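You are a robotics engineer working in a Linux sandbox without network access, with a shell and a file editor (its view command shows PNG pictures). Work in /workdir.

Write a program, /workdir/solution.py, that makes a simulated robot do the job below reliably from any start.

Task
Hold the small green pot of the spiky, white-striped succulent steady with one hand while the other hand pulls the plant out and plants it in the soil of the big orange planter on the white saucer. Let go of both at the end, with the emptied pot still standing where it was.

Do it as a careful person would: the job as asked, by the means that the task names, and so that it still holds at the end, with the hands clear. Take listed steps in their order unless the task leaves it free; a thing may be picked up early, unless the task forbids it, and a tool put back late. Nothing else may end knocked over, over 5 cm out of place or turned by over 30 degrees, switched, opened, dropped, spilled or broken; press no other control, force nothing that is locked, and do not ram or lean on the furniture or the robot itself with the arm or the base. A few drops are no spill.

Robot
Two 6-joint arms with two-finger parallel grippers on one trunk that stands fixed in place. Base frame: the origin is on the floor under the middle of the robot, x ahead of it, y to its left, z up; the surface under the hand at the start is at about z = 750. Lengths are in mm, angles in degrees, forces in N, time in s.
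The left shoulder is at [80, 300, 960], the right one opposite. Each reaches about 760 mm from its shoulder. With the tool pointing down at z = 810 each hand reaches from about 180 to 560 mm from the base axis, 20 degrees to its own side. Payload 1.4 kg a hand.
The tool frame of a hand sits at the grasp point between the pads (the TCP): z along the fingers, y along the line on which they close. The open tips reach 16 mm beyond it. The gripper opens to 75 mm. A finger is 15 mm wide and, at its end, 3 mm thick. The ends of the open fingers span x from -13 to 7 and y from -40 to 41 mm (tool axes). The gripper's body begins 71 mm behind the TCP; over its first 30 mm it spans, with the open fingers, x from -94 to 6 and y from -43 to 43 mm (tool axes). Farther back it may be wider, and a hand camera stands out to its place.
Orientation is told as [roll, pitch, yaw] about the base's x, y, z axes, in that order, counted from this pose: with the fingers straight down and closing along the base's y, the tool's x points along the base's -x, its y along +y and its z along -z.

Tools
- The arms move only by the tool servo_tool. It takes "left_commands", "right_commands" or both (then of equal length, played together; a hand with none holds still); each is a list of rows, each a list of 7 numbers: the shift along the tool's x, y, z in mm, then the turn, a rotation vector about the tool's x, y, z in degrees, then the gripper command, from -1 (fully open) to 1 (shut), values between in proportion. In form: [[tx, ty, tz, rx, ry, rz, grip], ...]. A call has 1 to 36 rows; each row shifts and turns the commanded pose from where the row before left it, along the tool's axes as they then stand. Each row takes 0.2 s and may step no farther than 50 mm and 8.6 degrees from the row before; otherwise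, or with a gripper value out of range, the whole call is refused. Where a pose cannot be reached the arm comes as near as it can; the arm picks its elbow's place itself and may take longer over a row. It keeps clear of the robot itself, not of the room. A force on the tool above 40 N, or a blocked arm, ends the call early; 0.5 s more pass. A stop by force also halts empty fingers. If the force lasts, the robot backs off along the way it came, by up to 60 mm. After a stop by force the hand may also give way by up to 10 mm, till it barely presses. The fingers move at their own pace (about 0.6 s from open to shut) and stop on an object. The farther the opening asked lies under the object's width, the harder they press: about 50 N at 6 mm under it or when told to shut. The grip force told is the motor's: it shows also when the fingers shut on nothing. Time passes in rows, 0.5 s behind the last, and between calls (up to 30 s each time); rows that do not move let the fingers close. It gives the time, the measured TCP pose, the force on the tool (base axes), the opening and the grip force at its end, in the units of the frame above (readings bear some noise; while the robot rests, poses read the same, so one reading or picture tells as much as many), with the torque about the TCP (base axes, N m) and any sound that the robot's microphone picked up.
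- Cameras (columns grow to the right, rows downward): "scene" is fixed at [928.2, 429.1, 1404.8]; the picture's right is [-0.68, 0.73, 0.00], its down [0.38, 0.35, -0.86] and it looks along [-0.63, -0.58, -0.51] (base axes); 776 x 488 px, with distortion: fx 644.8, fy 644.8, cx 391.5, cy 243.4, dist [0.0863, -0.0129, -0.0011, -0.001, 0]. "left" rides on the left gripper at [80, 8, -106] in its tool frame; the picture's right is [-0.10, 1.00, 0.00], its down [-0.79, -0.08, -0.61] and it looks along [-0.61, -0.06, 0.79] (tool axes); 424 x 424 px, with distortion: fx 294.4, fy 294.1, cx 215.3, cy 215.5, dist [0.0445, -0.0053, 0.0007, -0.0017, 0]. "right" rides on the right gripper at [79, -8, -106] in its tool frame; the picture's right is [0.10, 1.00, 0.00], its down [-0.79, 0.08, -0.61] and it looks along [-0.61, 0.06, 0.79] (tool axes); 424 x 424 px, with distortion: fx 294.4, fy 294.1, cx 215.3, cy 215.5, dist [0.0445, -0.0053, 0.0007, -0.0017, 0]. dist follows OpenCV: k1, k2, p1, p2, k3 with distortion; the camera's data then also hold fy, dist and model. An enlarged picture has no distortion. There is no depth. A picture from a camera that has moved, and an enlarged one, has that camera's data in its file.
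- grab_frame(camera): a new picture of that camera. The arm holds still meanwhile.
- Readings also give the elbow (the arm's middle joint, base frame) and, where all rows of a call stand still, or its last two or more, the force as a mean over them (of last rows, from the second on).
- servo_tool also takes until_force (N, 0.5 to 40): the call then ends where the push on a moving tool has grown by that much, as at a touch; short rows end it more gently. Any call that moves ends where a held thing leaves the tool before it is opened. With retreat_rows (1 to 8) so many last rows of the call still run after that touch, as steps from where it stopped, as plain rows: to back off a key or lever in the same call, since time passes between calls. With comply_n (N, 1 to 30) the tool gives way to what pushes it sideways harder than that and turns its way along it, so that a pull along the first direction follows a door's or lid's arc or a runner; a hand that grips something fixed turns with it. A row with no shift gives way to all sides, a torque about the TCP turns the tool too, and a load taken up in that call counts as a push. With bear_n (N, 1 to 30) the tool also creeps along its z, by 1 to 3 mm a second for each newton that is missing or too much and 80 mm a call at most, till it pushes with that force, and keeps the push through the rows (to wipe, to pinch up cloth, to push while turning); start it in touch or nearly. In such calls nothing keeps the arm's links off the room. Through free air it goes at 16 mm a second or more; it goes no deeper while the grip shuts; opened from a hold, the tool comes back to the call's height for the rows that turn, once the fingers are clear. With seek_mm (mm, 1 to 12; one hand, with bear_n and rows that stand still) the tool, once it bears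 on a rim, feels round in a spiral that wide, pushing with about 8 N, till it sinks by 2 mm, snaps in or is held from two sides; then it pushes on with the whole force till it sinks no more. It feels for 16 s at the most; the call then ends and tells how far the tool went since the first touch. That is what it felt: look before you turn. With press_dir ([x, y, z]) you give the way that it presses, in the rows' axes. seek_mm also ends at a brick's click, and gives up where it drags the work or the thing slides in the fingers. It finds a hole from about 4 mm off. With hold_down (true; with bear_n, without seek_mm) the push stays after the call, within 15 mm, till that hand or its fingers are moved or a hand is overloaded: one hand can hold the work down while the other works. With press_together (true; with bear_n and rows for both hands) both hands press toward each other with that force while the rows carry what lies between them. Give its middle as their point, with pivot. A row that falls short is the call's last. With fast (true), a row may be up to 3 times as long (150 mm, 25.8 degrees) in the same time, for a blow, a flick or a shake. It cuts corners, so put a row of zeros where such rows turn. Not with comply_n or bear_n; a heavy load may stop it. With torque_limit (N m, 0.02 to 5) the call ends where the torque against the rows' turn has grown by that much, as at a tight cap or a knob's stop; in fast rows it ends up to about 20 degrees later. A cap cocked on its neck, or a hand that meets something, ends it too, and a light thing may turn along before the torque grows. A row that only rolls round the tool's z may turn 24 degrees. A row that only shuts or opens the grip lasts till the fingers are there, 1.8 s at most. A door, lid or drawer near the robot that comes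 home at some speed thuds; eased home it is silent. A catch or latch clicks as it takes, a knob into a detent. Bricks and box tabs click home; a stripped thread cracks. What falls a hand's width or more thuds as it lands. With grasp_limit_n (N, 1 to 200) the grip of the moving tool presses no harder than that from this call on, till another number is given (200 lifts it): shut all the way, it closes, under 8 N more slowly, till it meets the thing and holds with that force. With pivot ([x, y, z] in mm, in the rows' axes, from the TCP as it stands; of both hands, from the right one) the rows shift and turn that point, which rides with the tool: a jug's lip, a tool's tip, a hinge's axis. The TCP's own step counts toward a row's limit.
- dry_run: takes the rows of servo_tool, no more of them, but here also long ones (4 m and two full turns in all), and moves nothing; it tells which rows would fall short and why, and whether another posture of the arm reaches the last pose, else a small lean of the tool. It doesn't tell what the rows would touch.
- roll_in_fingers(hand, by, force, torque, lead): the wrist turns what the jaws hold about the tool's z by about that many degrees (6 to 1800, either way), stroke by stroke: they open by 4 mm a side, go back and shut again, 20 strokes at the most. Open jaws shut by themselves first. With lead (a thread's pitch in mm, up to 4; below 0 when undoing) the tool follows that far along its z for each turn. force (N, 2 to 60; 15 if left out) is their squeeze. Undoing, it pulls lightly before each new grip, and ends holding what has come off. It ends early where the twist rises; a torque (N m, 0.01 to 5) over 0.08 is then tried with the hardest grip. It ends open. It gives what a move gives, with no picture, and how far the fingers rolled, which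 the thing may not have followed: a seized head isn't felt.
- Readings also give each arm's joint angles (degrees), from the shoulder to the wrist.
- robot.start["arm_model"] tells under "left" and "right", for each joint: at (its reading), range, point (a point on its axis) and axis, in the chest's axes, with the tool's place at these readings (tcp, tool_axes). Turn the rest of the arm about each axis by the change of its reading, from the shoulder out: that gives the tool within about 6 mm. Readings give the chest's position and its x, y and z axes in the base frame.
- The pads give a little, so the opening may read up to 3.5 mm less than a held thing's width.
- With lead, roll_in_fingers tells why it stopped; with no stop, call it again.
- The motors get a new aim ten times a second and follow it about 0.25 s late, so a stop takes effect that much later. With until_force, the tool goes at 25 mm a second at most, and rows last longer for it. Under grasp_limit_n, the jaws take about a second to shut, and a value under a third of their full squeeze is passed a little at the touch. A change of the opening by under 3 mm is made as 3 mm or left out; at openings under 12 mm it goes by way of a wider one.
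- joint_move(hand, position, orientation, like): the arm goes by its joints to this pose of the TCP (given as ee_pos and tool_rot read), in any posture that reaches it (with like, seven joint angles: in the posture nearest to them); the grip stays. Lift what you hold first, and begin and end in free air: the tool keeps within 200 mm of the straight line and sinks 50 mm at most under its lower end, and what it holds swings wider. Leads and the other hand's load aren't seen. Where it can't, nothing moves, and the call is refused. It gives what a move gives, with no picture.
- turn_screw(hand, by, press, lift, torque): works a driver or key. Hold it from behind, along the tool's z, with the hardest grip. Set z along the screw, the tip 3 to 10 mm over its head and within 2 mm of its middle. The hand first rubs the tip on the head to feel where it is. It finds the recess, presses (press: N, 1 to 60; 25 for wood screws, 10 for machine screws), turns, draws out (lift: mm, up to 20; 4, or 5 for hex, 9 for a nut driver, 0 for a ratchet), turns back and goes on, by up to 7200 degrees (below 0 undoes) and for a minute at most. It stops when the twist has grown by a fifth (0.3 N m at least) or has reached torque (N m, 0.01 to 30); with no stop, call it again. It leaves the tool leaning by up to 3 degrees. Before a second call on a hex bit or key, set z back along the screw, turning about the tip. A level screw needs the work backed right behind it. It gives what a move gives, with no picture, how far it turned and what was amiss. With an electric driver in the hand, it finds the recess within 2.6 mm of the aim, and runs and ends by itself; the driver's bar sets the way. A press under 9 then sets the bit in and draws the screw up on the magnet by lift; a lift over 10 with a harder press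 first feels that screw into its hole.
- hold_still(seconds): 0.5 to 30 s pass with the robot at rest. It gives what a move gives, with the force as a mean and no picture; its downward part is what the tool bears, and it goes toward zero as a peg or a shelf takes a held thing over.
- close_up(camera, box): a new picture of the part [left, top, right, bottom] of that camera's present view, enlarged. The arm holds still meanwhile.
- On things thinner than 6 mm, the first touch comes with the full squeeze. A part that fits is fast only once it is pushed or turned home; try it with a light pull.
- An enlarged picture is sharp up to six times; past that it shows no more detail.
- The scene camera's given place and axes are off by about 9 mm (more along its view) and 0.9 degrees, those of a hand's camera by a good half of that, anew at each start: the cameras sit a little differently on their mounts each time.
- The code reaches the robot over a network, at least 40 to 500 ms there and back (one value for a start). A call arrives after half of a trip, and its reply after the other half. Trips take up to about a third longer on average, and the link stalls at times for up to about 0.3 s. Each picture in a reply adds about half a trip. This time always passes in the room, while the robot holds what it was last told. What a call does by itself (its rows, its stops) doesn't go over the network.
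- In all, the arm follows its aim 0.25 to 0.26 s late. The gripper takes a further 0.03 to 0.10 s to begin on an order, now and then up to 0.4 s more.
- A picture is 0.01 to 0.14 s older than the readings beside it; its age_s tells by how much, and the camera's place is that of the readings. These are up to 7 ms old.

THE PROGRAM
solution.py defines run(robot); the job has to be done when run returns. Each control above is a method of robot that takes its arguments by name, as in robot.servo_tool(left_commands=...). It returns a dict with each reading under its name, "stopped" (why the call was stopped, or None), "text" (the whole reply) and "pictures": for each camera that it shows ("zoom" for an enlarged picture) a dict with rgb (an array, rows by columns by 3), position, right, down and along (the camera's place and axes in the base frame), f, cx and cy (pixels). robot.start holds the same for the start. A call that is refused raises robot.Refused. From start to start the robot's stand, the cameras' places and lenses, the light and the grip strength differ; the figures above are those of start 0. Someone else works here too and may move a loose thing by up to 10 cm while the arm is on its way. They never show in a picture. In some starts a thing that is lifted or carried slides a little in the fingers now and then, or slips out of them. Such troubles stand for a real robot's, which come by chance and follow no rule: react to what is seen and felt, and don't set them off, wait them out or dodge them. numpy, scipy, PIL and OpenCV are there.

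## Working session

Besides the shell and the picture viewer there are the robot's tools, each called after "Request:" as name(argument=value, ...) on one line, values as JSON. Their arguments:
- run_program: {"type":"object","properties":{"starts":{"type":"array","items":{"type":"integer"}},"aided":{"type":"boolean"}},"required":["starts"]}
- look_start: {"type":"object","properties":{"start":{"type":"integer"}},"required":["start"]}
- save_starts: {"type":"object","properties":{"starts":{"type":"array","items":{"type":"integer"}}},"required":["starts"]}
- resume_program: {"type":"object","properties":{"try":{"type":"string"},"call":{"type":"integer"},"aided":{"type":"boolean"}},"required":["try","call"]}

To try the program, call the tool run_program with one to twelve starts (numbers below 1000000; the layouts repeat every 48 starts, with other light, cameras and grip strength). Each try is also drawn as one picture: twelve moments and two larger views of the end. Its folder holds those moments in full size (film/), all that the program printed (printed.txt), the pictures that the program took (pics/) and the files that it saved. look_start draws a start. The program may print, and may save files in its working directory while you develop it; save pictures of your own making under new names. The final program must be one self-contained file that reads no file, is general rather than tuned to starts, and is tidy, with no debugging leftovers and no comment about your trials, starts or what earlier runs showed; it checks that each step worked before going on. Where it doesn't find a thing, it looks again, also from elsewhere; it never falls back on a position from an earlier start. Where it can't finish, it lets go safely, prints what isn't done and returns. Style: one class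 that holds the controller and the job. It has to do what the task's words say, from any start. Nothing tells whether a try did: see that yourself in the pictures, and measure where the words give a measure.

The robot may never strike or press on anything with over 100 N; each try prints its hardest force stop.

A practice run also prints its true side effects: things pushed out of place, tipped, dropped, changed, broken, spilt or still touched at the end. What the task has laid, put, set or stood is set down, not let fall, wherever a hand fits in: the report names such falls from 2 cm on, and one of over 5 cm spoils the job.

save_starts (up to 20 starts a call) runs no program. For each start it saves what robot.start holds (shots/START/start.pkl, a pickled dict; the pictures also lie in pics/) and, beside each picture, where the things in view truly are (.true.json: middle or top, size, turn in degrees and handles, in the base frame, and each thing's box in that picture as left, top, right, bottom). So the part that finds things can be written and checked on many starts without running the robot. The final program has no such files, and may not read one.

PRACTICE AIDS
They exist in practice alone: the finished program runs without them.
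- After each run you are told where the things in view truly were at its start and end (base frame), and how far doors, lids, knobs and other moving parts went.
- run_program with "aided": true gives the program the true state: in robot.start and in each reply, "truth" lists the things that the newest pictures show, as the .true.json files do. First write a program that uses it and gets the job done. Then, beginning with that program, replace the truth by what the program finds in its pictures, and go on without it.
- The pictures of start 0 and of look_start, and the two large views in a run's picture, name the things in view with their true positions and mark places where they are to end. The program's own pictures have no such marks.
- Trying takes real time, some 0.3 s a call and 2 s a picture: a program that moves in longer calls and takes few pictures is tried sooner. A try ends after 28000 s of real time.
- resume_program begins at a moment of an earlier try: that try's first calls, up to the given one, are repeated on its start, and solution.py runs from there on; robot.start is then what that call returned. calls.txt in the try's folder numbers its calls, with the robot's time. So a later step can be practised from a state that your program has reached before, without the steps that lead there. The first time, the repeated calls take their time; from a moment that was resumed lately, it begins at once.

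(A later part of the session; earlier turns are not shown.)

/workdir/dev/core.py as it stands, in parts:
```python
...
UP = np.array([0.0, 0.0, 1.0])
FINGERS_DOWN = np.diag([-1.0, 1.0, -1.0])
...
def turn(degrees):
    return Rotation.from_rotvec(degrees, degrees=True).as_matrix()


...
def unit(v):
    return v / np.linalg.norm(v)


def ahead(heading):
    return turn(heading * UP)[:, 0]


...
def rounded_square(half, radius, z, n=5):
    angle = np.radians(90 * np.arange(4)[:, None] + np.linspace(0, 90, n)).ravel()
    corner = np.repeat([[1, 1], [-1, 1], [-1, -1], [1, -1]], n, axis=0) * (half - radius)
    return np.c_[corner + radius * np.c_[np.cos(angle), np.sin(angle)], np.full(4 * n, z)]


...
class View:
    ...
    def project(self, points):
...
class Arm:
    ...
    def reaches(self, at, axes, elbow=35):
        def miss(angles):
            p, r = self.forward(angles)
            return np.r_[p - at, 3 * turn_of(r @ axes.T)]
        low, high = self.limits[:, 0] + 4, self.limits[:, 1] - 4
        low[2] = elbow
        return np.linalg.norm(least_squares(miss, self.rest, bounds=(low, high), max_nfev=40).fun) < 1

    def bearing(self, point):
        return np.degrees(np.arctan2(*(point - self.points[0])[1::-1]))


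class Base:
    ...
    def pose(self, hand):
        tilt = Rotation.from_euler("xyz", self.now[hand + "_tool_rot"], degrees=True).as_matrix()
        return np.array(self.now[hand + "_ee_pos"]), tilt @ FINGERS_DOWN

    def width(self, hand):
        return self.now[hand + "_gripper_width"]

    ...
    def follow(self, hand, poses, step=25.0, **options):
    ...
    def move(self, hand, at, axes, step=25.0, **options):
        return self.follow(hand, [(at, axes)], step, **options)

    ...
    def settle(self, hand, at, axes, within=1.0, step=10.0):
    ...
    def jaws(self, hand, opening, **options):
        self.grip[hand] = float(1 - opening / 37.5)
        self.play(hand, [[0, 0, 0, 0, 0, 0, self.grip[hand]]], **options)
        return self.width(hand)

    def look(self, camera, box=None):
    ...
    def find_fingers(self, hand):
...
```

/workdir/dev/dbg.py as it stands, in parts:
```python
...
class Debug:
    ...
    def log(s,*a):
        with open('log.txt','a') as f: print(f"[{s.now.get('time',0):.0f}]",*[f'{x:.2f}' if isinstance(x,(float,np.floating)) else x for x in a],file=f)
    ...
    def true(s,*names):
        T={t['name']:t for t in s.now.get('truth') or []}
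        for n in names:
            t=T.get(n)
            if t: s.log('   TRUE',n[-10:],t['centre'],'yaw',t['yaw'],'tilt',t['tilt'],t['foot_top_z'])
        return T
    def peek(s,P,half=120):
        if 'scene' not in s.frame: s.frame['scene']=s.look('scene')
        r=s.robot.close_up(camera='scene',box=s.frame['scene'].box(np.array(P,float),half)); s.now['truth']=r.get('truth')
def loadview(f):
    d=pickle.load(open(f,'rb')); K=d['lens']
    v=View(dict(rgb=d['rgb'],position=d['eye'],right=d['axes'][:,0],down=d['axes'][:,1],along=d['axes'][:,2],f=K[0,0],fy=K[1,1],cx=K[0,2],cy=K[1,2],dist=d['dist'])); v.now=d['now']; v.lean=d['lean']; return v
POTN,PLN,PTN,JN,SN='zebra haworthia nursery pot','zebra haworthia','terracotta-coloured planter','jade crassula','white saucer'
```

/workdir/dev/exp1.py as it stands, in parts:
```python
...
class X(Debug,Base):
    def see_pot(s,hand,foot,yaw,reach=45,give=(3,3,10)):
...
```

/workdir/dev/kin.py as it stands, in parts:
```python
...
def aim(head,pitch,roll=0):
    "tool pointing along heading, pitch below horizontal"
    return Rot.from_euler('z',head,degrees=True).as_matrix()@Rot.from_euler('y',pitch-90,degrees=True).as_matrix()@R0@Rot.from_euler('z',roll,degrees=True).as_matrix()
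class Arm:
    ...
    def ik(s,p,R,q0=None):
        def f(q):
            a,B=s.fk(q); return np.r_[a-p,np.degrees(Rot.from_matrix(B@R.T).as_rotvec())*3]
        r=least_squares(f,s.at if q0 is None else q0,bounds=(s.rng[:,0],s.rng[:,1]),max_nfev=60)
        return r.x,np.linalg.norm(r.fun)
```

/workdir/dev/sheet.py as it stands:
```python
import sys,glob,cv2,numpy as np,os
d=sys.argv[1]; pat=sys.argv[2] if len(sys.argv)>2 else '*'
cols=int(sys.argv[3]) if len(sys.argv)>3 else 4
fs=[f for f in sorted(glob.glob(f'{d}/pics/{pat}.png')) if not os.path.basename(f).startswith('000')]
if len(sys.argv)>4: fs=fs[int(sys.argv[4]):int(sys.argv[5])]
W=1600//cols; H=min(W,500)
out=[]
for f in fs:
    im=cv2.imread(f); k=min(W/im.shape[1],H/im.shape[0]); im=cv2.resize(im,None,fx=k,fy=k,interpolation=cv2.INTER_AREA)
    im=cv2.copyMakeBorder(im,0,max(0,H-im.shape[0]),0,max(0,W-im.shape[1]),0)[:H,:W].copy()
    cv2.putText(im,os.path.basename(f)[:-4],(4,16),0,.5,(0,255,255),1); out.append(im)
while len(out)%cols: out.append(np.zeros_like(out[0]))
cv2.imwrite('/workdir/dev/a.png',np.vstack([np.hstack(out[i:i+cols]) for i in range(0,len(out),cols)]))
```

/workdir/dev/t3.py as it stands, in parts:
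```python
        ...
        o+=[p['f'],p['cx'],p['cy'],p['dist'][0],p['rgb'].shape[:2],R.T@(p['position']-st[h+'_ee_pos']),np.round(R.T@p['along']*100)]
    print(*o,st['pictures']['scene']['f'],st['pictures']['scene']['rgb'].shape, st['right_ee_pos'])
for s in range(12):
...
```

```bash
cd /workdir; cat runs/008_start5/log.txt | sed 's/\.0\b//g'; python3 dev/sheet.py runs/008_start5 '*' 5 4 40
```

```text
[0]    TRUE ursery pot [560, 100, 779] yaw -90.00 tilt 0 [750, 808]
[3] fingers left [ 5.5 -0.3 -0.7] [-0.2  0.5  1.  -0.2 -1.4  0.3  0.6 -0.6]
[3] True
[5] fingers right [-7.1  4.9  7.7] [-0.5 -0.7  1.3  0.2 -1.2  0.   0.3  0.6]
[5] True
[10] settle left 1 [ 0.3 -0.1 -0.5] [-7.3 -2.3 -0.1]
[10] pot left 0.72 [556.9  91.4 750.6] lean [-1.7 -3.7  0. ] yaw -1.04 tcp-foot [ -0.3 113.7  99.2]
[13] settle left 1 [-0.3  1.5 -2.5] [ 6.5  1.6 -1.8]
[13] pot left 0.97 [556.7  88.2 757.2] lean [ 0.1 -3.8  0. ] yaw -1.82 tcp-foot [-2.  59.1 59.4]
[16] settle left 2 [-0.4 -0.5 -0.3] [-2.7  1.3  0.3]
[16] pot left 0.97 [557.2  88.  756.5] lean [ 0.2 -3.7  0. ] yaw -0.26 tcp-foot [-1.9 28.7 53. ]
[21] settle left 3 [ 0.  -0.3 -0.3] [-2.2  0.3  0.8]
[23] left width 49.60 10.10 [-1.3  0.4  0.4]
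[23]    TRUE ursery pot [558, 100, 779] yaw -91.00 tilt 0 [750, 808]
[23]    TRUE  haworthia [559, 98, 807] yaw -91.00 tilt 2 [753, 861]
[30] settle right 1 [-0.7 -0.2 -2.5] [-1.8 -1.6  2.2]
[30] pot right 0.82 [557.3 113.1 762.5] lean [ 1.9 -0.3  0. ] yaw 1.72 tcp-foot [-83.9 -82.   72. ]
[33] settle right 1 [0.3 0.7 1.6] [-4.6 -4.8  1.3]
[33] pot right 0.67 [557.4 111.5 761.3] lean [ 2.4 -0.8  0. ] yaw 0.91 tcp-foot [-42.8 -32.   82.8]
[40] settle right 5 [0.8 1.7 1.7] [-4.2 -4.7  5.2]
[40] pot right 0.66 [574.  123.  760.6] lean [ 2.8 -2.9  0. ] yaw 3.50 tcp-foot [-35.3 -25.4  77.4]
[48] settle right 5 [ -2.8   0.7 -10.2] [-10.6  -4.6  -1.4]
[48]    TRUE ursery pot [609, 139, 786] yaw -85.00 tilt 8 [753, 818]
[48]    TRUE  haworthia [605, 135, 813] yaw -87.00 tilt 8 [755, 870]
[54] right width 63.60 6.20 [-8.6 -2.9 -1.6]
[54]    TRUE ursery pot [610, 137, 787] yaw -85.00 tilt 8 [754, 819]
[54]    TRUE  haworthia [606, 133, 814] yaw -87.00 tilt 8 [756, 872]
[56] stopped stopped in row 3 (right hand): the arm was blocked (hand on the other arm); the commanded pose is now the measured one
[56] pull [-8.   1.9 56. ] [0.6 1.4 1.2] 57.00 L [611.9 136.1 803.7] [-3.7  0.5  0.4] 49.00
[56]    TRUE ursery pot [615, 136, 786] yaw -85.00 tilt 9 [753, 820]
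[56]    TRUE  haworthia [611, 131, 813] yaw -86.00 tilt 9 [755, 872]
[57] pull [-10.1   1.8  55.1] [ 5.2  7.  -4.8] 43.60 L [611.  142.6 800.6] [ 0.4 -1.1  1. ] 48.80
[57]    TRUE ursery pot [613, 143, 783] yaw -83.00 tilt 8 [750, 816]
[57]    TRUE  haworthia [610, 138, 810] yaw -85.00 tilt 8 [751, 869]
[59] pull [-18.2   7.3  58.1] [ 7.1  6.5 -3.8] 24.40 L [611.2 139.4 803.8] [-1.3 -0.6 -0.5] 49.00
[59]    TRUE ursery pot [614, 139, 786] yaw -84.00 tilt 8 [753, 819]
[59]    TRUE  haworthia [610, 134, 813] yaw -85.00 tilt 8 [755, 871]
[60] pull [-23.3   8.   64. ] [ 1.   2.9 -5.7] 12.50 L [611.4 137.8 804.8] [0.9 0.  0.6] 48.80
[60]    TRUE ursery pot [614, 138, 787] yaw -84.00 tilt 8 [754, 820]
[60]    TRUE  haworthia [611, 133, 814] yaw -86.00 tilt 8 [756, 873]
[62] pull [-22.5   2.7  69. ] [-1.5  2.5 -3.5] 0.00 L [613.  141.8 805. ] [ 0.4  0.3 -0.6] 48.80
[62]    TRUE ursery pot [616, 142, 787] yaw -84.00 tilt 8 [755, 820]
[62]    TRUE  haworthia [612, 138, 815] yaw -85.00 tilt 8 [757, 873]
[63] pull [-22.3  -0.1  75.1] [-0.9  0.7 -4.5] 0.00 L [612.5 141.6 805. ] [ 0.3  0.3 -0.3] 48.80
[63]    TRUE ursery pot [615, 142, 787] yaw -84.00 tilt 8 [755, 820]
[63]    TRUE  haworthia [612, 137, 815] yaw -85.00 tilt 8 [757, 873]
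[64] pull [-21.6  -2.8  81.3] [-5.9 -4.  -3.5] 0.00 L [611.8 141.6 805. ] [-1.   0.2  0.1] 48.80
[64]    TRUE ursery pot [615, 142, 787] yaw -84.00 tilt 8 [755, 820]
[64]    TRUE  haworthia [611, 137, 815] yaw -85.00 tilt 8 [757, 873]
[65] pull [-22.   -5.1  88.6] [-3.6 -2.4 -3.9] 0.00 L [611.3 141.1 805.3] [1.  0.5 0.3] 48.80
[65]    TRUE ursery pot [614, 141, 788] yaw -84.00 tilt 8 [755, 820]
[65]    TRUE  haworthia [611, 137, 815] yaw -86.00 tilt 8 [757, 873]
```

View /workdir/dev/a.png

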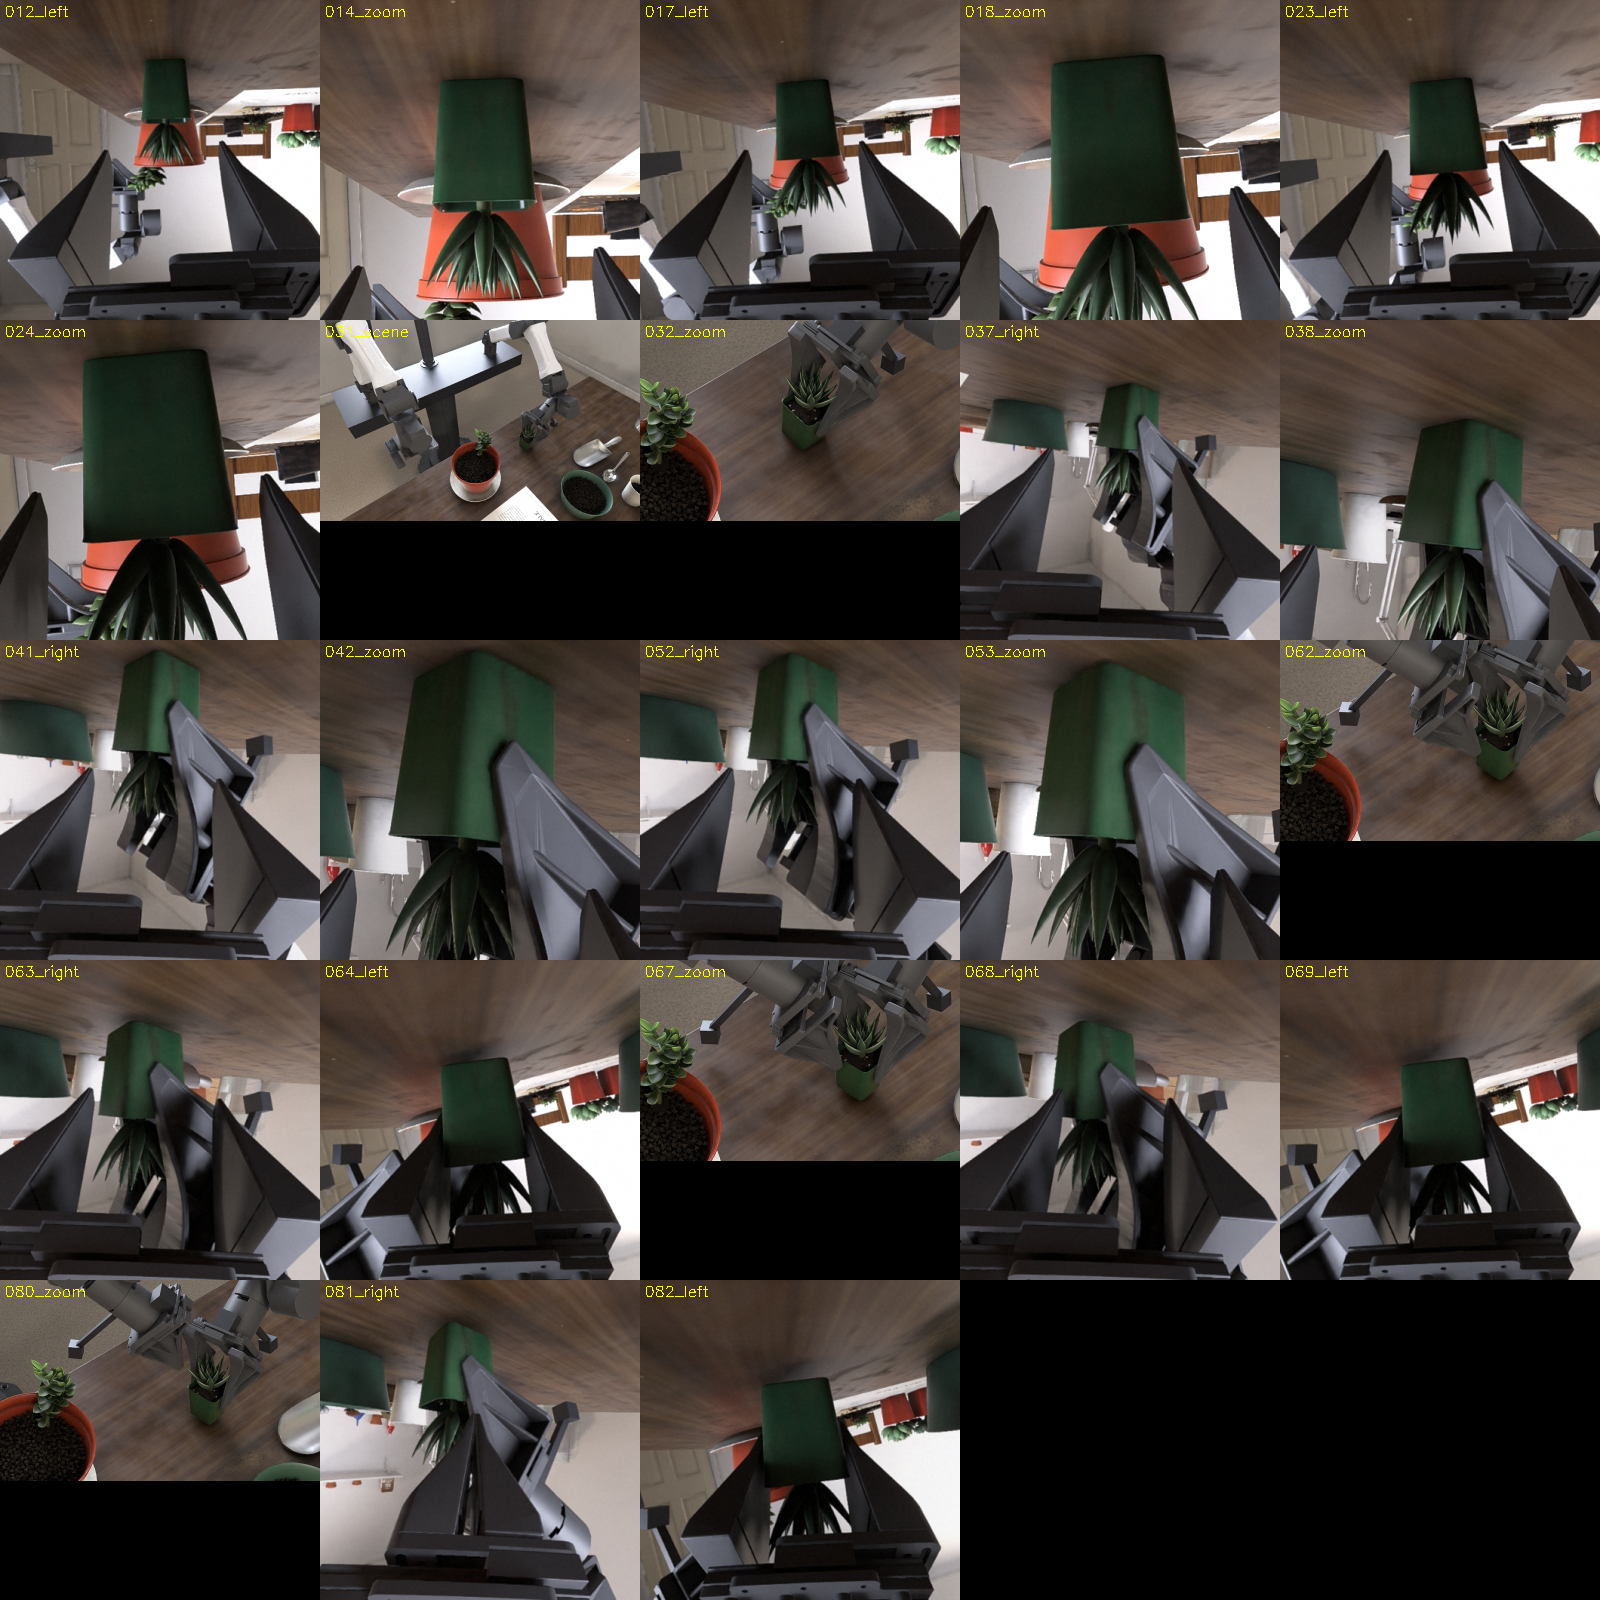

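```bash
cd /workdir/dev; cat > exp2.py <<'E'
from exp1 import *
def run(robot):
    s=X(robot); sc=s.look('scene')
    # present the right gripper to the scene camera
    P=np.array([470,-200,1030.]); v=unit(P-sc.eye); print(v)
    s.move('right',np.array([400,-300,1000.]),aim(0,70))
    head=np.degrees(np.arctan2(v[1],v[0]))
    h=head+90 if abs(head+90)<abs(head-90) else head-90
    el=np.degrees(np.arcsin(-v[2])); print(h,el)
    for roll in (el,el-90,-el,90-el):
        R=aim(h,0)@turn([0,0,roll]); print(roll,R.T@v,s.arm['right'].reaches(P,R))
        if np.abs(R.T@v).max()<.98: continue
        s.move('right',P,R); s.settle('right',P,R,3)
        for op in (75,20):
            s.jaws('right',op); s.look('scene',sc.box(P+R@[-20,0,-75],135))
E
cd ..; cat > solution.py <<'E'
import sys; sys.path.insert(0,'/workdir/dev')
from exp2 import run
E
python3 - <<'E'
import pickle,numpy as np
for s in range(60):
    c=pickle.load(open(f'/workdir/shots/{s}/start.pkl','rb'))['pictures']['scene']
    v=np.array([470,-200,1030.])-c['position']; z=v@c['along']; u=c['cx']+c['f']*v@c['right']/z; w=c['cy']+c['f']*v@c['down']/z
    hd=np.degrees(np.arctan2(v[1],v[0]))
    if -115<hd<-55 or 55<hd<130: print(s,round(hd),round(u),round(w),round(z),end=' | ')
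E
```

```text
3 91 370 312 592 | 23 -97 354 175 1247 | 24 -96 299 167 865 | 25 -98 376 101 846 | 30 58 431 306 974 | 34 -104 321 144 862 | 39 -100 284 153 847 | 49 72 411 397 601 | 55 56 451 408 595 | 57 -107 357 142 893 | 
```

Request:
run_program(starts=[39], aided=true)

```text
start 39: the program ran to its end; ended at 18 s after 13 calls; force stops 0; side effects: none; picture: runs/009_start39/film.png
truly, at the start (base frame, mm): zebra haworthia nursery pot middle [510.0, 100.0, 779.0], turned -90.0 degrees; zebra haworthia middle [510.0, 98.0, 806.0], turned -90.0 degrees; terracotta-coloured planter middle [515.0, -149.0, 815.0], turned -90.0 degrees; jade crassula middle [472.0, -101.0, 841.0], turned -90.0 degrees; white saucer middle [510.0, -150.0, 761.0], turned -90.0 degrees; metal scoop middle [695.0, 300.0, 771.0], turned 82.0 degrees; dusty empty nursery pot middle [734.0, -408.0, 773.0], turned -82.0 degrees; spoon middle [772.0, 300.0, 759.0], turned -84.0 degrees; empty nursery pot middle [766.0, -495.0, 779.0], turned -63.0 degrees; green echeveria middle [805.0, -181.0, 801.0], turned -89.0 degrees; green echeveria nursery pot middle [809.0, -179.0, 779.0], turned -89.0 degrees; watering jug middle [735.0, 585.0, 822.0], turned 110.0 degrees; potting mix tub middle [775.0, 85.0, 785.0], turned -90.0 degrees
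truly, at the end (base frame, mm): zebra haworthia nursery pot middle [510.0, 100.0, 779.0], turned -90.0 degrees; zebra haworthia middle [510.0, 98.0, 806.0], turned -90.0 degrees; jade crassula middle [472.0, -101.0, 841.0], turned -90.0 degrees; terracotta-coloured planter middle [515.0, -149.0, 815.0], turned -90.0 degrees; white saucer middle [510.0, -150.0, 761.0], turned -90.0 degrees; metal scoop middle [695.0, 300.0, 771.0], turned 82.0 degrees; spoon middle [772.0, 300.0, 759.0], turned -84.0 degrees; green echeveria middle [805.0, -181.0, 801.0], turned -89.0 degrees; dusty empty nursery pot middle [734.0, -408.0, 773.0], turned -82.0 degrees; green echeveria nursery pot middle [809.0, -179.0, 779.0], turned -89.0 degrees; watering jug middle [735.0, 585.0, 822.0], turned 110.0 degrees; potting mix tub middle [775.0, 85.0, 785.0], turned -90.0 degrees
[-0.1 -0.8 -0.6]
-9.52002186577414 34.11528282881543
34.11528282881543 [-0. -1.  0.] True
-55.88471717118457 [ 1. -0.  0.] True
-34.11528282881543 [ 0.9 -0.4  0. ] True
55.88471717118457 [-0.4 -0.9  0. ] True
```

```bash
cd /workdir/dev; cat > t6.py <<'E'
from dbg import *
import glob
ims=[]
for f in sorted(glob.glob('../runs/009_start39/v*.pkl'))[1:]:
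    v=loadview(f); p=np.array(v.now['right_ee_pos']); R=Rotation.from_euler('xyz',v.now['right_tool_rot'],degrees=True).as_matrix()@FINGERS_DOWN
    side=abs(R[:,1]@v.axes[:,2])>.7
    a,b=np.meshgrid(np.arange(50,-230,-.36),np.arange(-125,115,.36))
    P=np.stack([b,0*a,a],-1) if side else np.stack([0*a,b,a],-1)
    uv=v.project(p+P@R.T).astype(np.float32)
    im=cv2.remap(v.rgb[:,:,::-1],uv[...,0],uv[...,1],cv2.INTER_CUBIC); im=(255*(im/255.)**.65).astype(np.uint8)
    o=im.copy()
    for z in range(40,-230,-20): x=int((50-z)/.36); cv2.line(o,(x,0),(x,999),(0,255,255),1); cv2.putText(im,str(z),(x,12),0,.4,(0,0,255),1)
    for y in range(-120,115,20): x=int((y+125)/.36); cv2.line(o,(0,x),(999,x),(0,255,255),1); cv2.putText(im,str(y),(0,x),0,.4,(0,0,255),1)
    ims.append(cv2.addWeighted(im,.75,o,.25,0))
cv2.imwrite('a.png',np.vstack([np.hstack(ims[:2]),np.hstack(ims[2:])]))
E
python3 t6.py
```

```text
(no output)
```

View /workdir/dev/a.png

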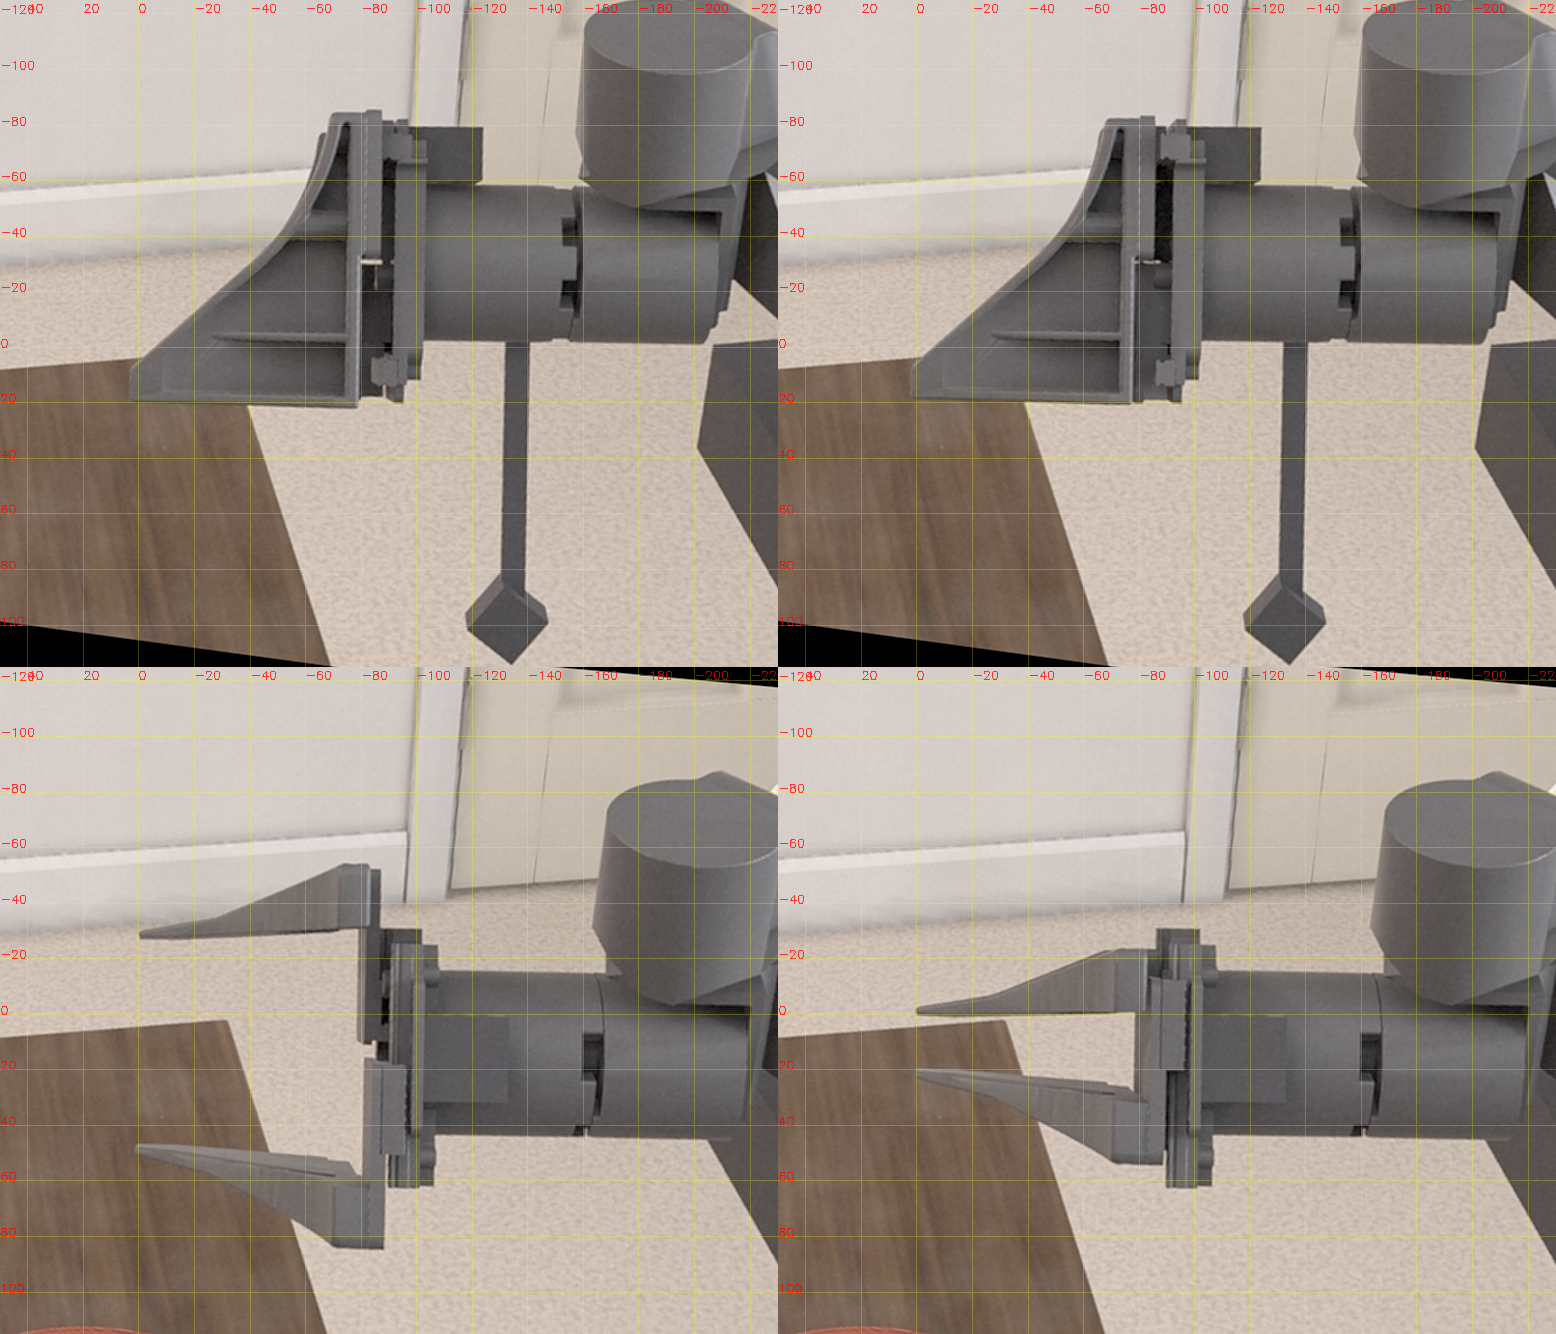

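```bash
cd /workdir/dev; cat > exp2.py <<'E'
from exp1 import *
def run(robot):
    s=X(robot); T=s.true(POTN); foot=np.array(T[POTN]['centre']); foot[2]=750
    s.find_fingers('right')
    h=s.arm['right'].bearing(foot); yaw=0; R=aim(h,24)
    s.follow('right',[(np.array([400,-300,1020.]),aim(0,65)),(foot+180*UP-ahead(h)*170,aim(h,40))])
    for back,up,reach in ((110,90,45),(45,80,15)):
        g=foot+up*UP-back*ahead(h)
        s.move('right',g,s.lean['right']@R); s.settle('right',g,s.lean['right']@R,3)
        foot,yaw=s.see_pot('right',foot,yaw,reach)
    for b,z in ((30,90),(20,76),(20,90),(10,75),(10,82),(10,92),(10,102),(10,112),(0,112),(0,102),(0,92),(0,82),(0,75),(-10,82)):
        g=foot+z*UP-b*ahead(h)
        s.move('right',g,s.lean['right']@R); s.settle('right',g,s.lean['right']@R,1.5)
        s.jaws('right',0,grasp_limit_n=8); s.now.update(robot.hold_still(seconds=1.5))
        s.log('PROBE',b,z,s.pose('right')[0]-foot,s.width('right'),s.now['right_grip_force']); 
        s.peek(foot+70*UP,70); s.true(PLN)
        s.jaws('right',70,grasp_limit_n=200)
        if (b,z) in ((10,112),(10,75)): foot,yaw=s.see_pot('right',foot,yaw,8)
E
```

```text
(no output)
```

Request:
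run_program(starts=[11], aided=true)

```text
start 11: the program ran to its end; ended at 174 s after 125 calls; force stops 0; side effects: none; picture: runs/010_start11/film.png
truly, at the start (base frame, mm): zebra haworthia nursery pot middle [560.0, 100.0, 779.0], turned -90.0 degrees; zebra haworthia middle [560.0, 98.0, 806.0], turned -90.0 degrees; terracotta-coloured planter middle [565.0, -149.0, 815.0], turned -90.0 degrees; jade crassula middle [522.0, -101.0, 841.0], turned -90.0 degrees; white saucer middle [560.0, -150.0, 761.0], turned -90.0 degrees; metal scoop middle [745.0, 300.0, 771.0], turned 82.0 degrees; spoon middle [822.0, 300.0, 759.0], turned -84.0 degrees
truly, at the end (base frame, mm): zebra haworthia nursery pot middle [579.0, 129.0, 779.0], turned -115.0 degrees; zebra haworthia middle [578.0, 126.0, 806.0], turned -115.0 degrees; jade crassula middle [522.0, -101.0, 841.0], turned -90.0 degrees; terracotta-coloured planter middle [565.0, -149.0, 815.0], turned -90.0 degrees; metal scoop middle [745.0, 300.0, 771.0], turned 82.0 degrees; white saucer middle [560.0, -150.0, 761.0], turned -90.0 degrees; potting mix tub middle [825.0, 85.0, 785.0], turned -90.0 degrees; spoon middle [822.0, 300.0, 759.0], turned -84.0 degrees; gravel cup middle [915.0, 230.0, 793.0], turned -90.0 degrees; green echeveria nursery pot middle [859.0, -179.0, 779.0], turned -89.0 degrees; plant mister trigger middle [915.0, 361.0, 930.0], turned to -0.0 degrees (shut 0.0, open 20.0)
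truly, parts that move: plant mister trigger turns from 0 (shut) to 20 (open) degrees: -0 at the start, -0 to -0 on the way, -0 at the end
```

```bash
cd /workdir; grep -v settle runs/010_start11/log.txt | sed 's/\.0*\b//g' | tr '\n' ' ' | sed 's/\[[0-9]*\] PROBE/\nPROBE/g'; python3 dev/sheet.py runs/010_start11 '*zoom' 5 4 40
```

```text
[0]    TRUE ursery pot [560, 100, 779] yaw -90 tilt 0 [750, 808] [3] fingers right [ 56 -16 -38] [-04 -03  12  02 -12  04  05 -03] [10] pot right 092 [5602 1085 760. ] lean [34 09 0. ] yaw -108 tcp-foot [-867 -778  788] [14] pot right 095 [5598 1076 7611] lean [35 07 0. ] yaw -065 tcp-foot [-338 -265  803] 
PROBE 30 90 [-232 -187  889] 3220 790 [23]    TRUE  haworthia [561, 104, 806] yaw -108 tilt 0 [753, 859] 
PROBE 20 76 [-161 -126  738] 3150 630 [38]    TRUE  haworthia [566, 106, 806] yaw -113 tilt 0 [753, 859] 
PROBE 20 90 [-149 -115  923] 3370 940 [48]    TRUE  haworthia [569, 109, 806] yaw -116 tilt 0 [753, 860] 
PROBE 10 75 [-77 -59 756] 3310 650 [58]    TRUE  haworthia [571, 110, 806] yaw -117 tilt 1 [753, 860] [59] pot right 097 [5721 1183 7614] lean [39 08 0. ] yaw -2739 tcp-foot [-197 -169  753] 
PROBE 10 82 [-77 -56 819] 5290 740 [67]    TRUE  haworthia [576, 106, 806] yaw -117 tilt 0 [753, 860] 
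PROBE 10 92 [-8.  -68 932] 5140 650 [80]    TRUE  haworthia [581, 108, 806] yaw -115 tilt 0 [753, 860] 
PROBE 10 102 [ -74  -61 103. ] 4860 670 [90]    TRUE  haworthia [585, 112, 806] yaw -120 tilt 0 [753, 860] 
PROBE 10 112 [ -68  -49 1167] 0 010 [103]    TRUE  haworthia [577, 124, 806] yaw -131 tilt 0 [753, 859] [105] pot right 019 [5468 1062 7687] lean [12 15 0. ] yaw -3063 tcp-foot [ 183   69 1089] 
PROBE 0 112 [ -03   04 1133] 0 4470 [117]    TRUE  haworthia [560, 131, 806] yaw -115 tilt 0 [753, 859] 
PROBE 0 102 [ -03   03 1003] 3240 1170 [127]    TRUE  haworthia [568, 122, 806] yaw -99 tilt 0 [753, 860] 
PROBE 0 92 [-09 -01 896] 3290 640 [139]    TRUE  haworthia [568, 122, 806] yaw -103 tilt 0 [753, 859] 
PROBE 0 82 [ 0.   06 815] 3240 770 [148]    TRUE  haworthia [570, 123, 806] yaw -104 tilt 0 [753, 860] 
PROBE 0 75 [-03 -05 741] 3150 780 [162]    TRUE  haworthia [570, 123, 806] yaw -105 tilt 0 [753, 860] 
PROBE -10 82 [ 73  6.  813] 3290 690 [172]    TRUE  haworthia [578, 126, 806] yaw -115 tilt 1 [753, 860] 
```

View /workdir/dev/a.png

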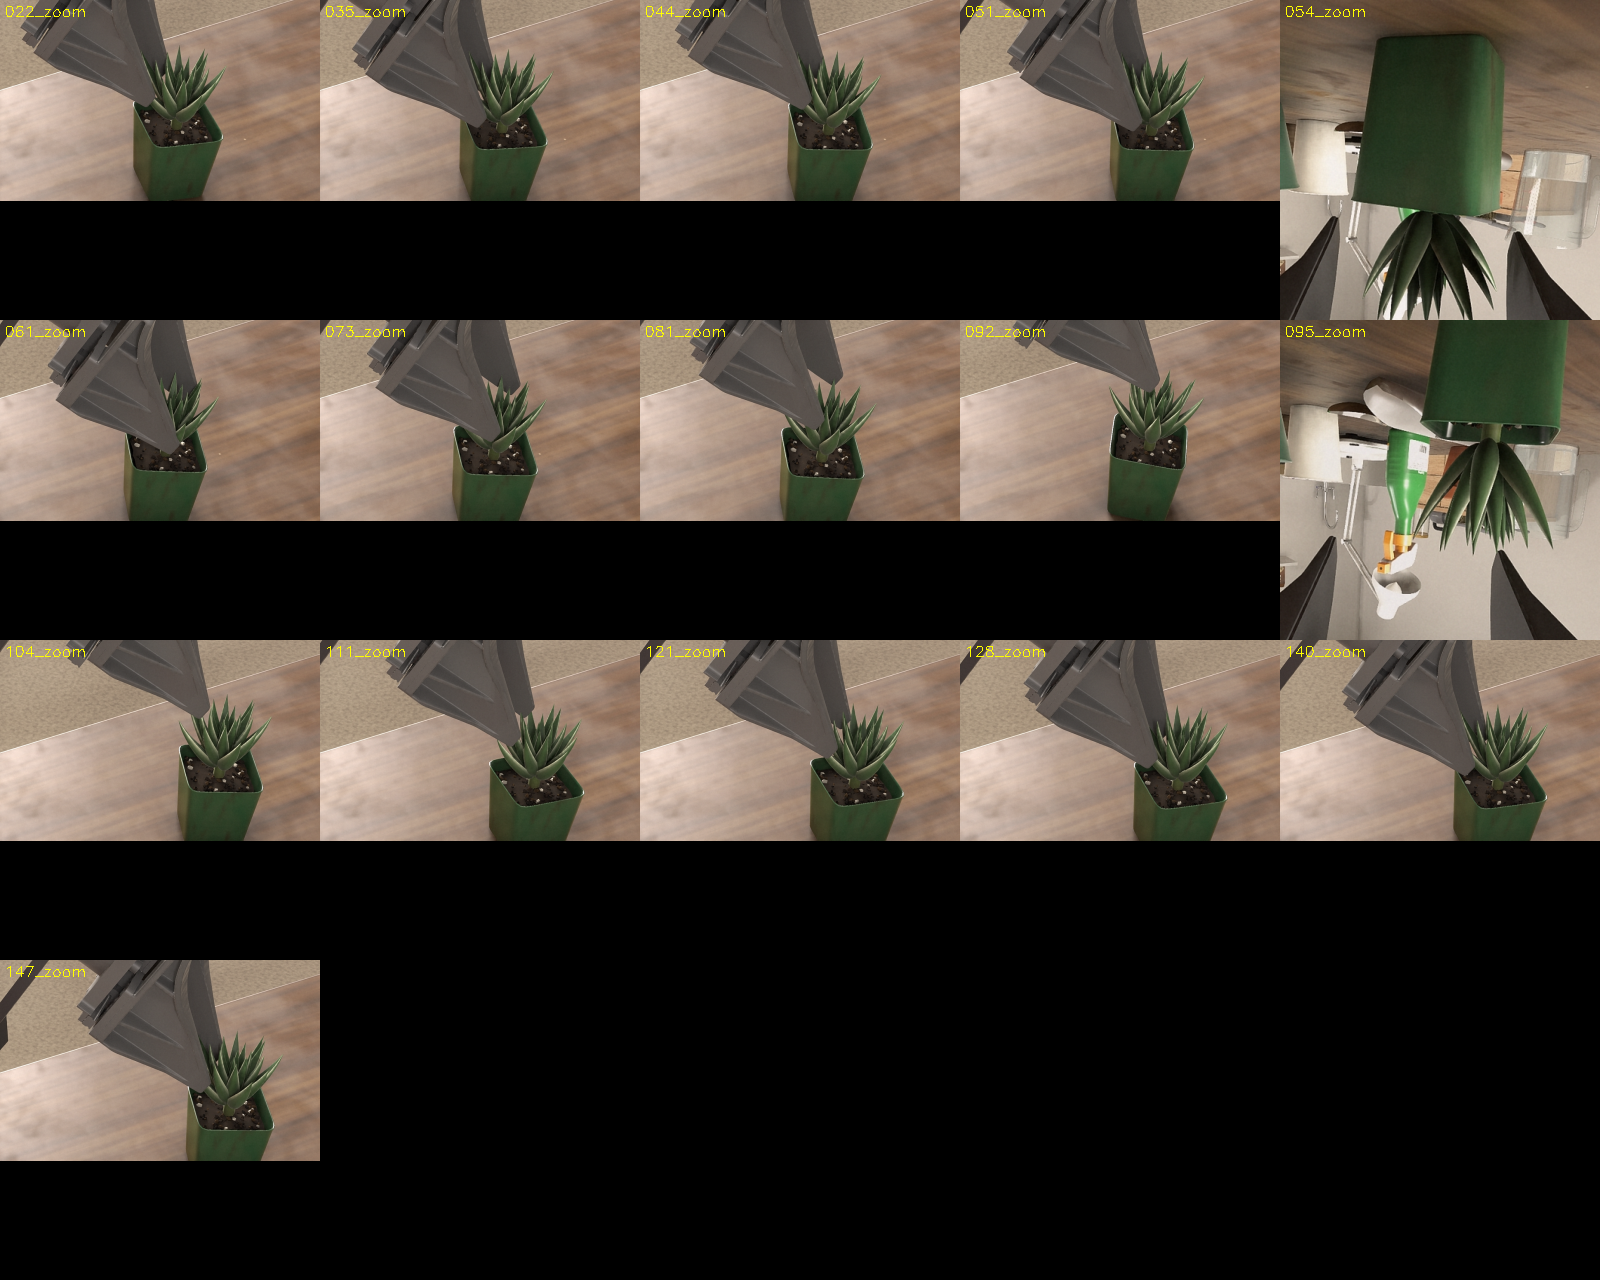

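```bash
cd /workdir/dev; cat > geo.py <<'E'
from dbg import *
from scipy.spatial import cKDTree
def cloud(V,h=3.):
    V=np.array(V,float); H=ConvexHull(V); out=[]
    for s in H.simplices:
        a,b,c=V[s]; n=int(max(np.linalg.norm(a-b),np.linalg.norm(a-c),np.linalg.norm(b-c))/h)+1
        i,j=np.mgrid[:n+1,:n+1]; m=i+j<=n
        out.append(a+np.outer(i[m]/n,b-a)+np.outer(j[m]/n,c-a))
    P=np.vstack(out); _,k=np.unique(np.round(P/h*1.2),axis=0,return_index=True); return P[k]
def box(x,y,z): return [(a,b,c) for a in x for b in y for c in z]
def finger():
    prof=[(7,16,3),(-5,16,3),(7,-12,7),(-30,-12,7),(7,-56,24),(-50,-35,16),(-60,-56,24),(7,-72,24),(-60,-72,24)]
    a=cloud([(x,y,z) for x,z,t in prof for y in (0,t)])
    b=cloud([(x,y,z) for x,z in ((-50,-36),(-70,-50),(-94,-56),(-94,-72),(-50,-72)) for y in (0,24)])
    c=cloud(box((-94,7),(-45,0),(-66,-74)))
    return np.vstack([a,b,c])
F=finger()
t=np.linspace(0,2*np.pi,16,endpoint=False)
BODY=np.vstack([cloud(box((-94,7),(-44,44),(-72,-92))),cloud(box((-94,-70),(-16,16),(-90,-113))),cloud([(-44+30*np.cos(a),30*np.sin(a),z) for a in t for z in (-90,-195)],4)])
def camera(sg): return np.vstack([cloud(box((-14,80),(sg*8-4,sg*8+4),(-117,-125))),cloud([(87+a,sg*8+y,-120+b) for a,b in((15,0),(-15,0),(0,15),(0,-15)) for y in (-11,11)])])
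def hand(h,op): return np.vstack([F+[0,op/2,0],F*[1,-1,1]-[0,op/2,0],BODY,camera(1 if h=='left' else -1)])
PLANT=np.vstack([cloud([(r*np.cos(a),r*np.sin(a),z) for a in t for r,z in ((5,60),(24,75),(33,92),(28,108))]),cloud(np.vstack([rounded_square(23.5,5,51),rounded_square(19.5,5,3)]))])
if __name__=='__main__':
    Lh=hand('left',49)
    def test(hl,pl,flip,lz,lb,hr,pr=25,rz=76,rb=-8,op=75):
        R=aim(hl,pl)@turn([0,0,180*flip]); L=Lh@R.T+lz*UP-lb*ahead(hl); T=cKDTree(L)
        Rr=aim(hr,pr); g=rz*UP-rb*ahead(hr)
        d1=min(T.query(hand('right',op)@Rr.T+g-b*ahead(hr))[0].min() for b in (0,15,30))
        d2=min(T.query(hand('right',55)@Rr.T+g+u*UP)[0].min() for u in (0,20,40,60,80))
        d3=min(T.query(PLANT[PLANT[:,2]+u>60]+u*UP)[0].min() for u in (0,20,40,60,80))
        return f'open {d1:.0f} lift {d2:.0f} plant {d3:.0f} table {L[:,2].min():.0f}'
    for hr in (39,55,70):
      for a in [(-90,32,0,42,12),(-90,28,0,44,25),(-90,32,0,36,28),(-100,32,0,36,28),(-90,38,1,42,12),(-90,38,1,42,22),(-90,45,1,34,15),(-80,38,1,42,15)]:
        print(hr,a,test(*a,hr))
E
python3 geo.py; cat > t7.py <<'E'
from kin import *
np.set_printoptions(precision=0,suppress=True,linewidth=200)
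st=pickle.load(open('../shots/0/start.pkl','rb'))
L=Arm(st,'left'); Rr=Arm(st,'right')
def hd(h): return np.array([np.cos(np.radians(h)),np.sin(np.radians(h)),0])
for x,y in [(510,50),(510,150),(560,100),(610,100),(610,150)]:
    for head in (-95,-90,-85,-80,-75):
        R=aim(head,38,180); g=np.array([x,y,792.])-hd(head)*15
        print((x,y),head,*[ (lambda q,e:f'{q} {e:.0f} |')(*L.ik(g-R[:,2]*b,R,[5,60,60,40,40,100])) for b in (0,60)])
for x,y in [(510,50),(510,150),(560,100),(610,100),(610,150)]:
    print((x,y),[(head,[round(Rr.ik(np.array([x,y,z])+8*hd(head),aim(head,25))[0][2]) for z in (826,900)]) for head in (40,50,60,70,80,90)])
E
python3 t7.py
```

```text
39 (-90, 32, 0, 42, 12) open 0 lift 0 plant 0 table 19
39 (-90, 28, 0, 44, 25) open 0 lift 0 plant 2 table 10
39 (-90, 32, 0, 36, 28) open 0 lift 0 plant 2 table 13
39 (-100, 32, 0, 36, 28) open 0 lift 0 plant 2 table 13
39 (-90, 38, 1, 42, 12) open 1 lift 5 plant 5 table 2
39 (-90, 38, 1, 42, 22) open 5 lift 12 plant 10 table 2
39 (-90, 45, 1, 34, 15) open 3 lift 0 plant 0 table 7
39 (-80, 38, 1, 42, 15) open 1 lift 6 plant 7 table 2
55 (-90, 32, 0, 42, 12) open 0 lift 0 plant 0 table 19
55 (-90, 28, 0, 44, 25) open 0 lift 0 plant 2 table 10
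55 (-90, 32, 0, 36, 28) open 0 lift 0 plant 2 table 13
55 (-100, 32, 0, 36, 28) open 0 lift 0 plant 2 table 13
55 (-90, 38, 1, 42, 12) open 0 lift 5 plant 5 table 2
55 (-90, 38, 1, 42, 22) open 2 lift 10 plant 10 table 2
55 (-90, 45, 1, 34, 15) open 1 lift 1 plant 0 table 7
55 (-80, 38, 1, 42, 15) open 0 lift 8 plant 7 table 2
70 (-90, 32, 0, 42, 12) open 0 lift 0 plant 0 table 19
70 (-90, 28, 0, 44, 25) open 0 lift 1 plant 2 table 10
70 (-90, 32, 0, 36, 28) open 1 lift 0 plant 2 table 13
70 (-100, 32, 0, 36, 28) open 0 lift 0 plant 2 table 13
70 (-90, 38, 1, 42, 12) open 1 lift 3 plant 5 table 2
70 (-90, 38, 1, 42, 22) open 4 lift 8 plant 10 table 2
70 (-90, 45, 1, 34, 15) open 2 lift 3 plant 0 table 7
70 (-80, 38, 1, 42, 15) open 0 lift 5 plant 7 table 2
(510, 50) -95 [ 9. 64. 75. 36. 38. 97.] 0 | [ 4. 61. 71. 50. 38. 88.] 0 |
(510, 50) -90 [ 10.  59.  84.  24.  39. 105.] 0 | [ 4. 55. 83. 37. 38. 96.] 0 |
(510, 50) -85 [ 10.  56.  92.  13.  40. 114.] 0 | [  4.  50.  93.  25.  39. 104.] 0 |
(510, 50) -80 [ 10.  54.  97.   7.  42. 118.] 6 | [  5.  46. 102.  14.  40. 113.] 0 |
(510, 50) -75 [ 10.  53.  98.   7.  43. 118.] 20 | [  5.  43. 108.   7.  42. 118.] 5 |
(510, 150) -95 [-3. 67. 68. 55. 39. 77.] 0 | [-8. 67. 60. 70. 40. 69.] 0 |
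(510, 150) -90 [-3. 62. 78. 43. 38. 85.] 0 | [-9. 60. 72. 59. 39. 76.] 0 |
(510, 150) -85 [-3. 58. 87. 32. 38. 93.] 0 | [-9. 55. 84. 47. 38. 83.] 0 |
(510, 150) -80 [ -3.  54.  96.  21.  39. 102.] 0 | [-9. 50. 94. 36. 38. 91.] 0 |
(510, 150) -75 [ -2.  51. 103.  10.  40. 110.] 0 | [ -9.  45. 103.  25.  38. 100.] 0 |
(560, 100) -95 [ 3. 79. 43. 61. 38. 87.] 0 | [-2. 81. 29. 78. 39. 78.] 0 |
(560, 100) -90 [ 3. 71. 59. 46. 38. 95.] 0 | [-2. 69. 54. 60. 38. 86.] 0 |
(560, 100) -85 [  3.  66.  71.  33.  39. 103.] 0 | [-2. 62. 69. 46. 38. 94.] 0 |
(560, 100) -80 [  4.  61.  81.  21.  40. 111.] 0 | [ -2.  56.  81.  33.  39. 103.] 0 |
(560, 100) -75 [  4.  58.  88.  12.  42. 118.] 2 | [ -2.  51.  91.  21.  40. 111.] 0 |
(610, 100) -95 [ 3. 93. 14. 68. 38. 94.] 17 | [-2. 89. 14. 76. 38. 88.] 23 |
(610, 100) -90 [ 3. 93. 14. 67. 38. 97.] 5 | [-2. 89. 14. 76. 38. 90.] 9 |
(610, 100) -85 [  3.  81.  39.  50.  39. 103.] 0 | [-2. 78. 36. 62. 38. 95.] 0 |
(610, 100) -80 [  3.  73.  56.  35.  40. 111.] 0 | [ -2.  67.  58.  45.  39. 103.] 0 |
(610, 100) -75 [  4.  68.  67.  23.  42. 118.] 1 | [ -2.  61.  72.  31.  40. 111.] 0 |
(610, 150) -95 [-2. 93. 14. 73. 39. 87.] 21 | [-7. 89. 14. 79. 39. 82.] 29 |
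(610, 150) -90 [-2. 93. 14. 72. 38. 90.] 10 | [-7. 89. 14. 80. 38. 85.] 16 |
(610, 150) -85 [-2. 86. 29. 62. 38. 94.] 0 | [-7. 89. 14. 80. 38. 87.] 2 |
(610, 150) -80 [ -2.  75.  51.  44.  39. 102.] 0 | [-7. 72. 49. 56. 38. 94.] 0 |
(610, 150) -75 [ -2.  69.  65.  30.  40. 111.] 0 | [ -7.  64.  65.  41.  39. 102.] 0 |
(510, 50) [(40, [106, 103]), (50, [104, 102]), (60, [102, 98]), (70, [97, 93]), (80, [90, 86]), (90, [80, 75])]
(510, 150) [(40, [83, 79]), (50, [83, 79]), (60, [80, 77]), (70, [76, 73]), (80, [69, 65]), (90, [58, 52])]
(560, 100) [(40, [81, 78]), (50, [80, 77]), (60, [76, 73]), (70, [70, 66]), (80, [61, 55]), (90, [44, 34])]
(610, 100) [(40, [63, 59]), (50, [60, 56]), (60, [55, 50]), (70, [44, 36]), (80, [14, 14]), (90, [14, 14])]
(610, 150) [(40, [43, 37]), (50, [40, 33]), (60, [31, 14]), (70, [14, 14]), (80, [14, 14]), (90, [14, 14])]
```

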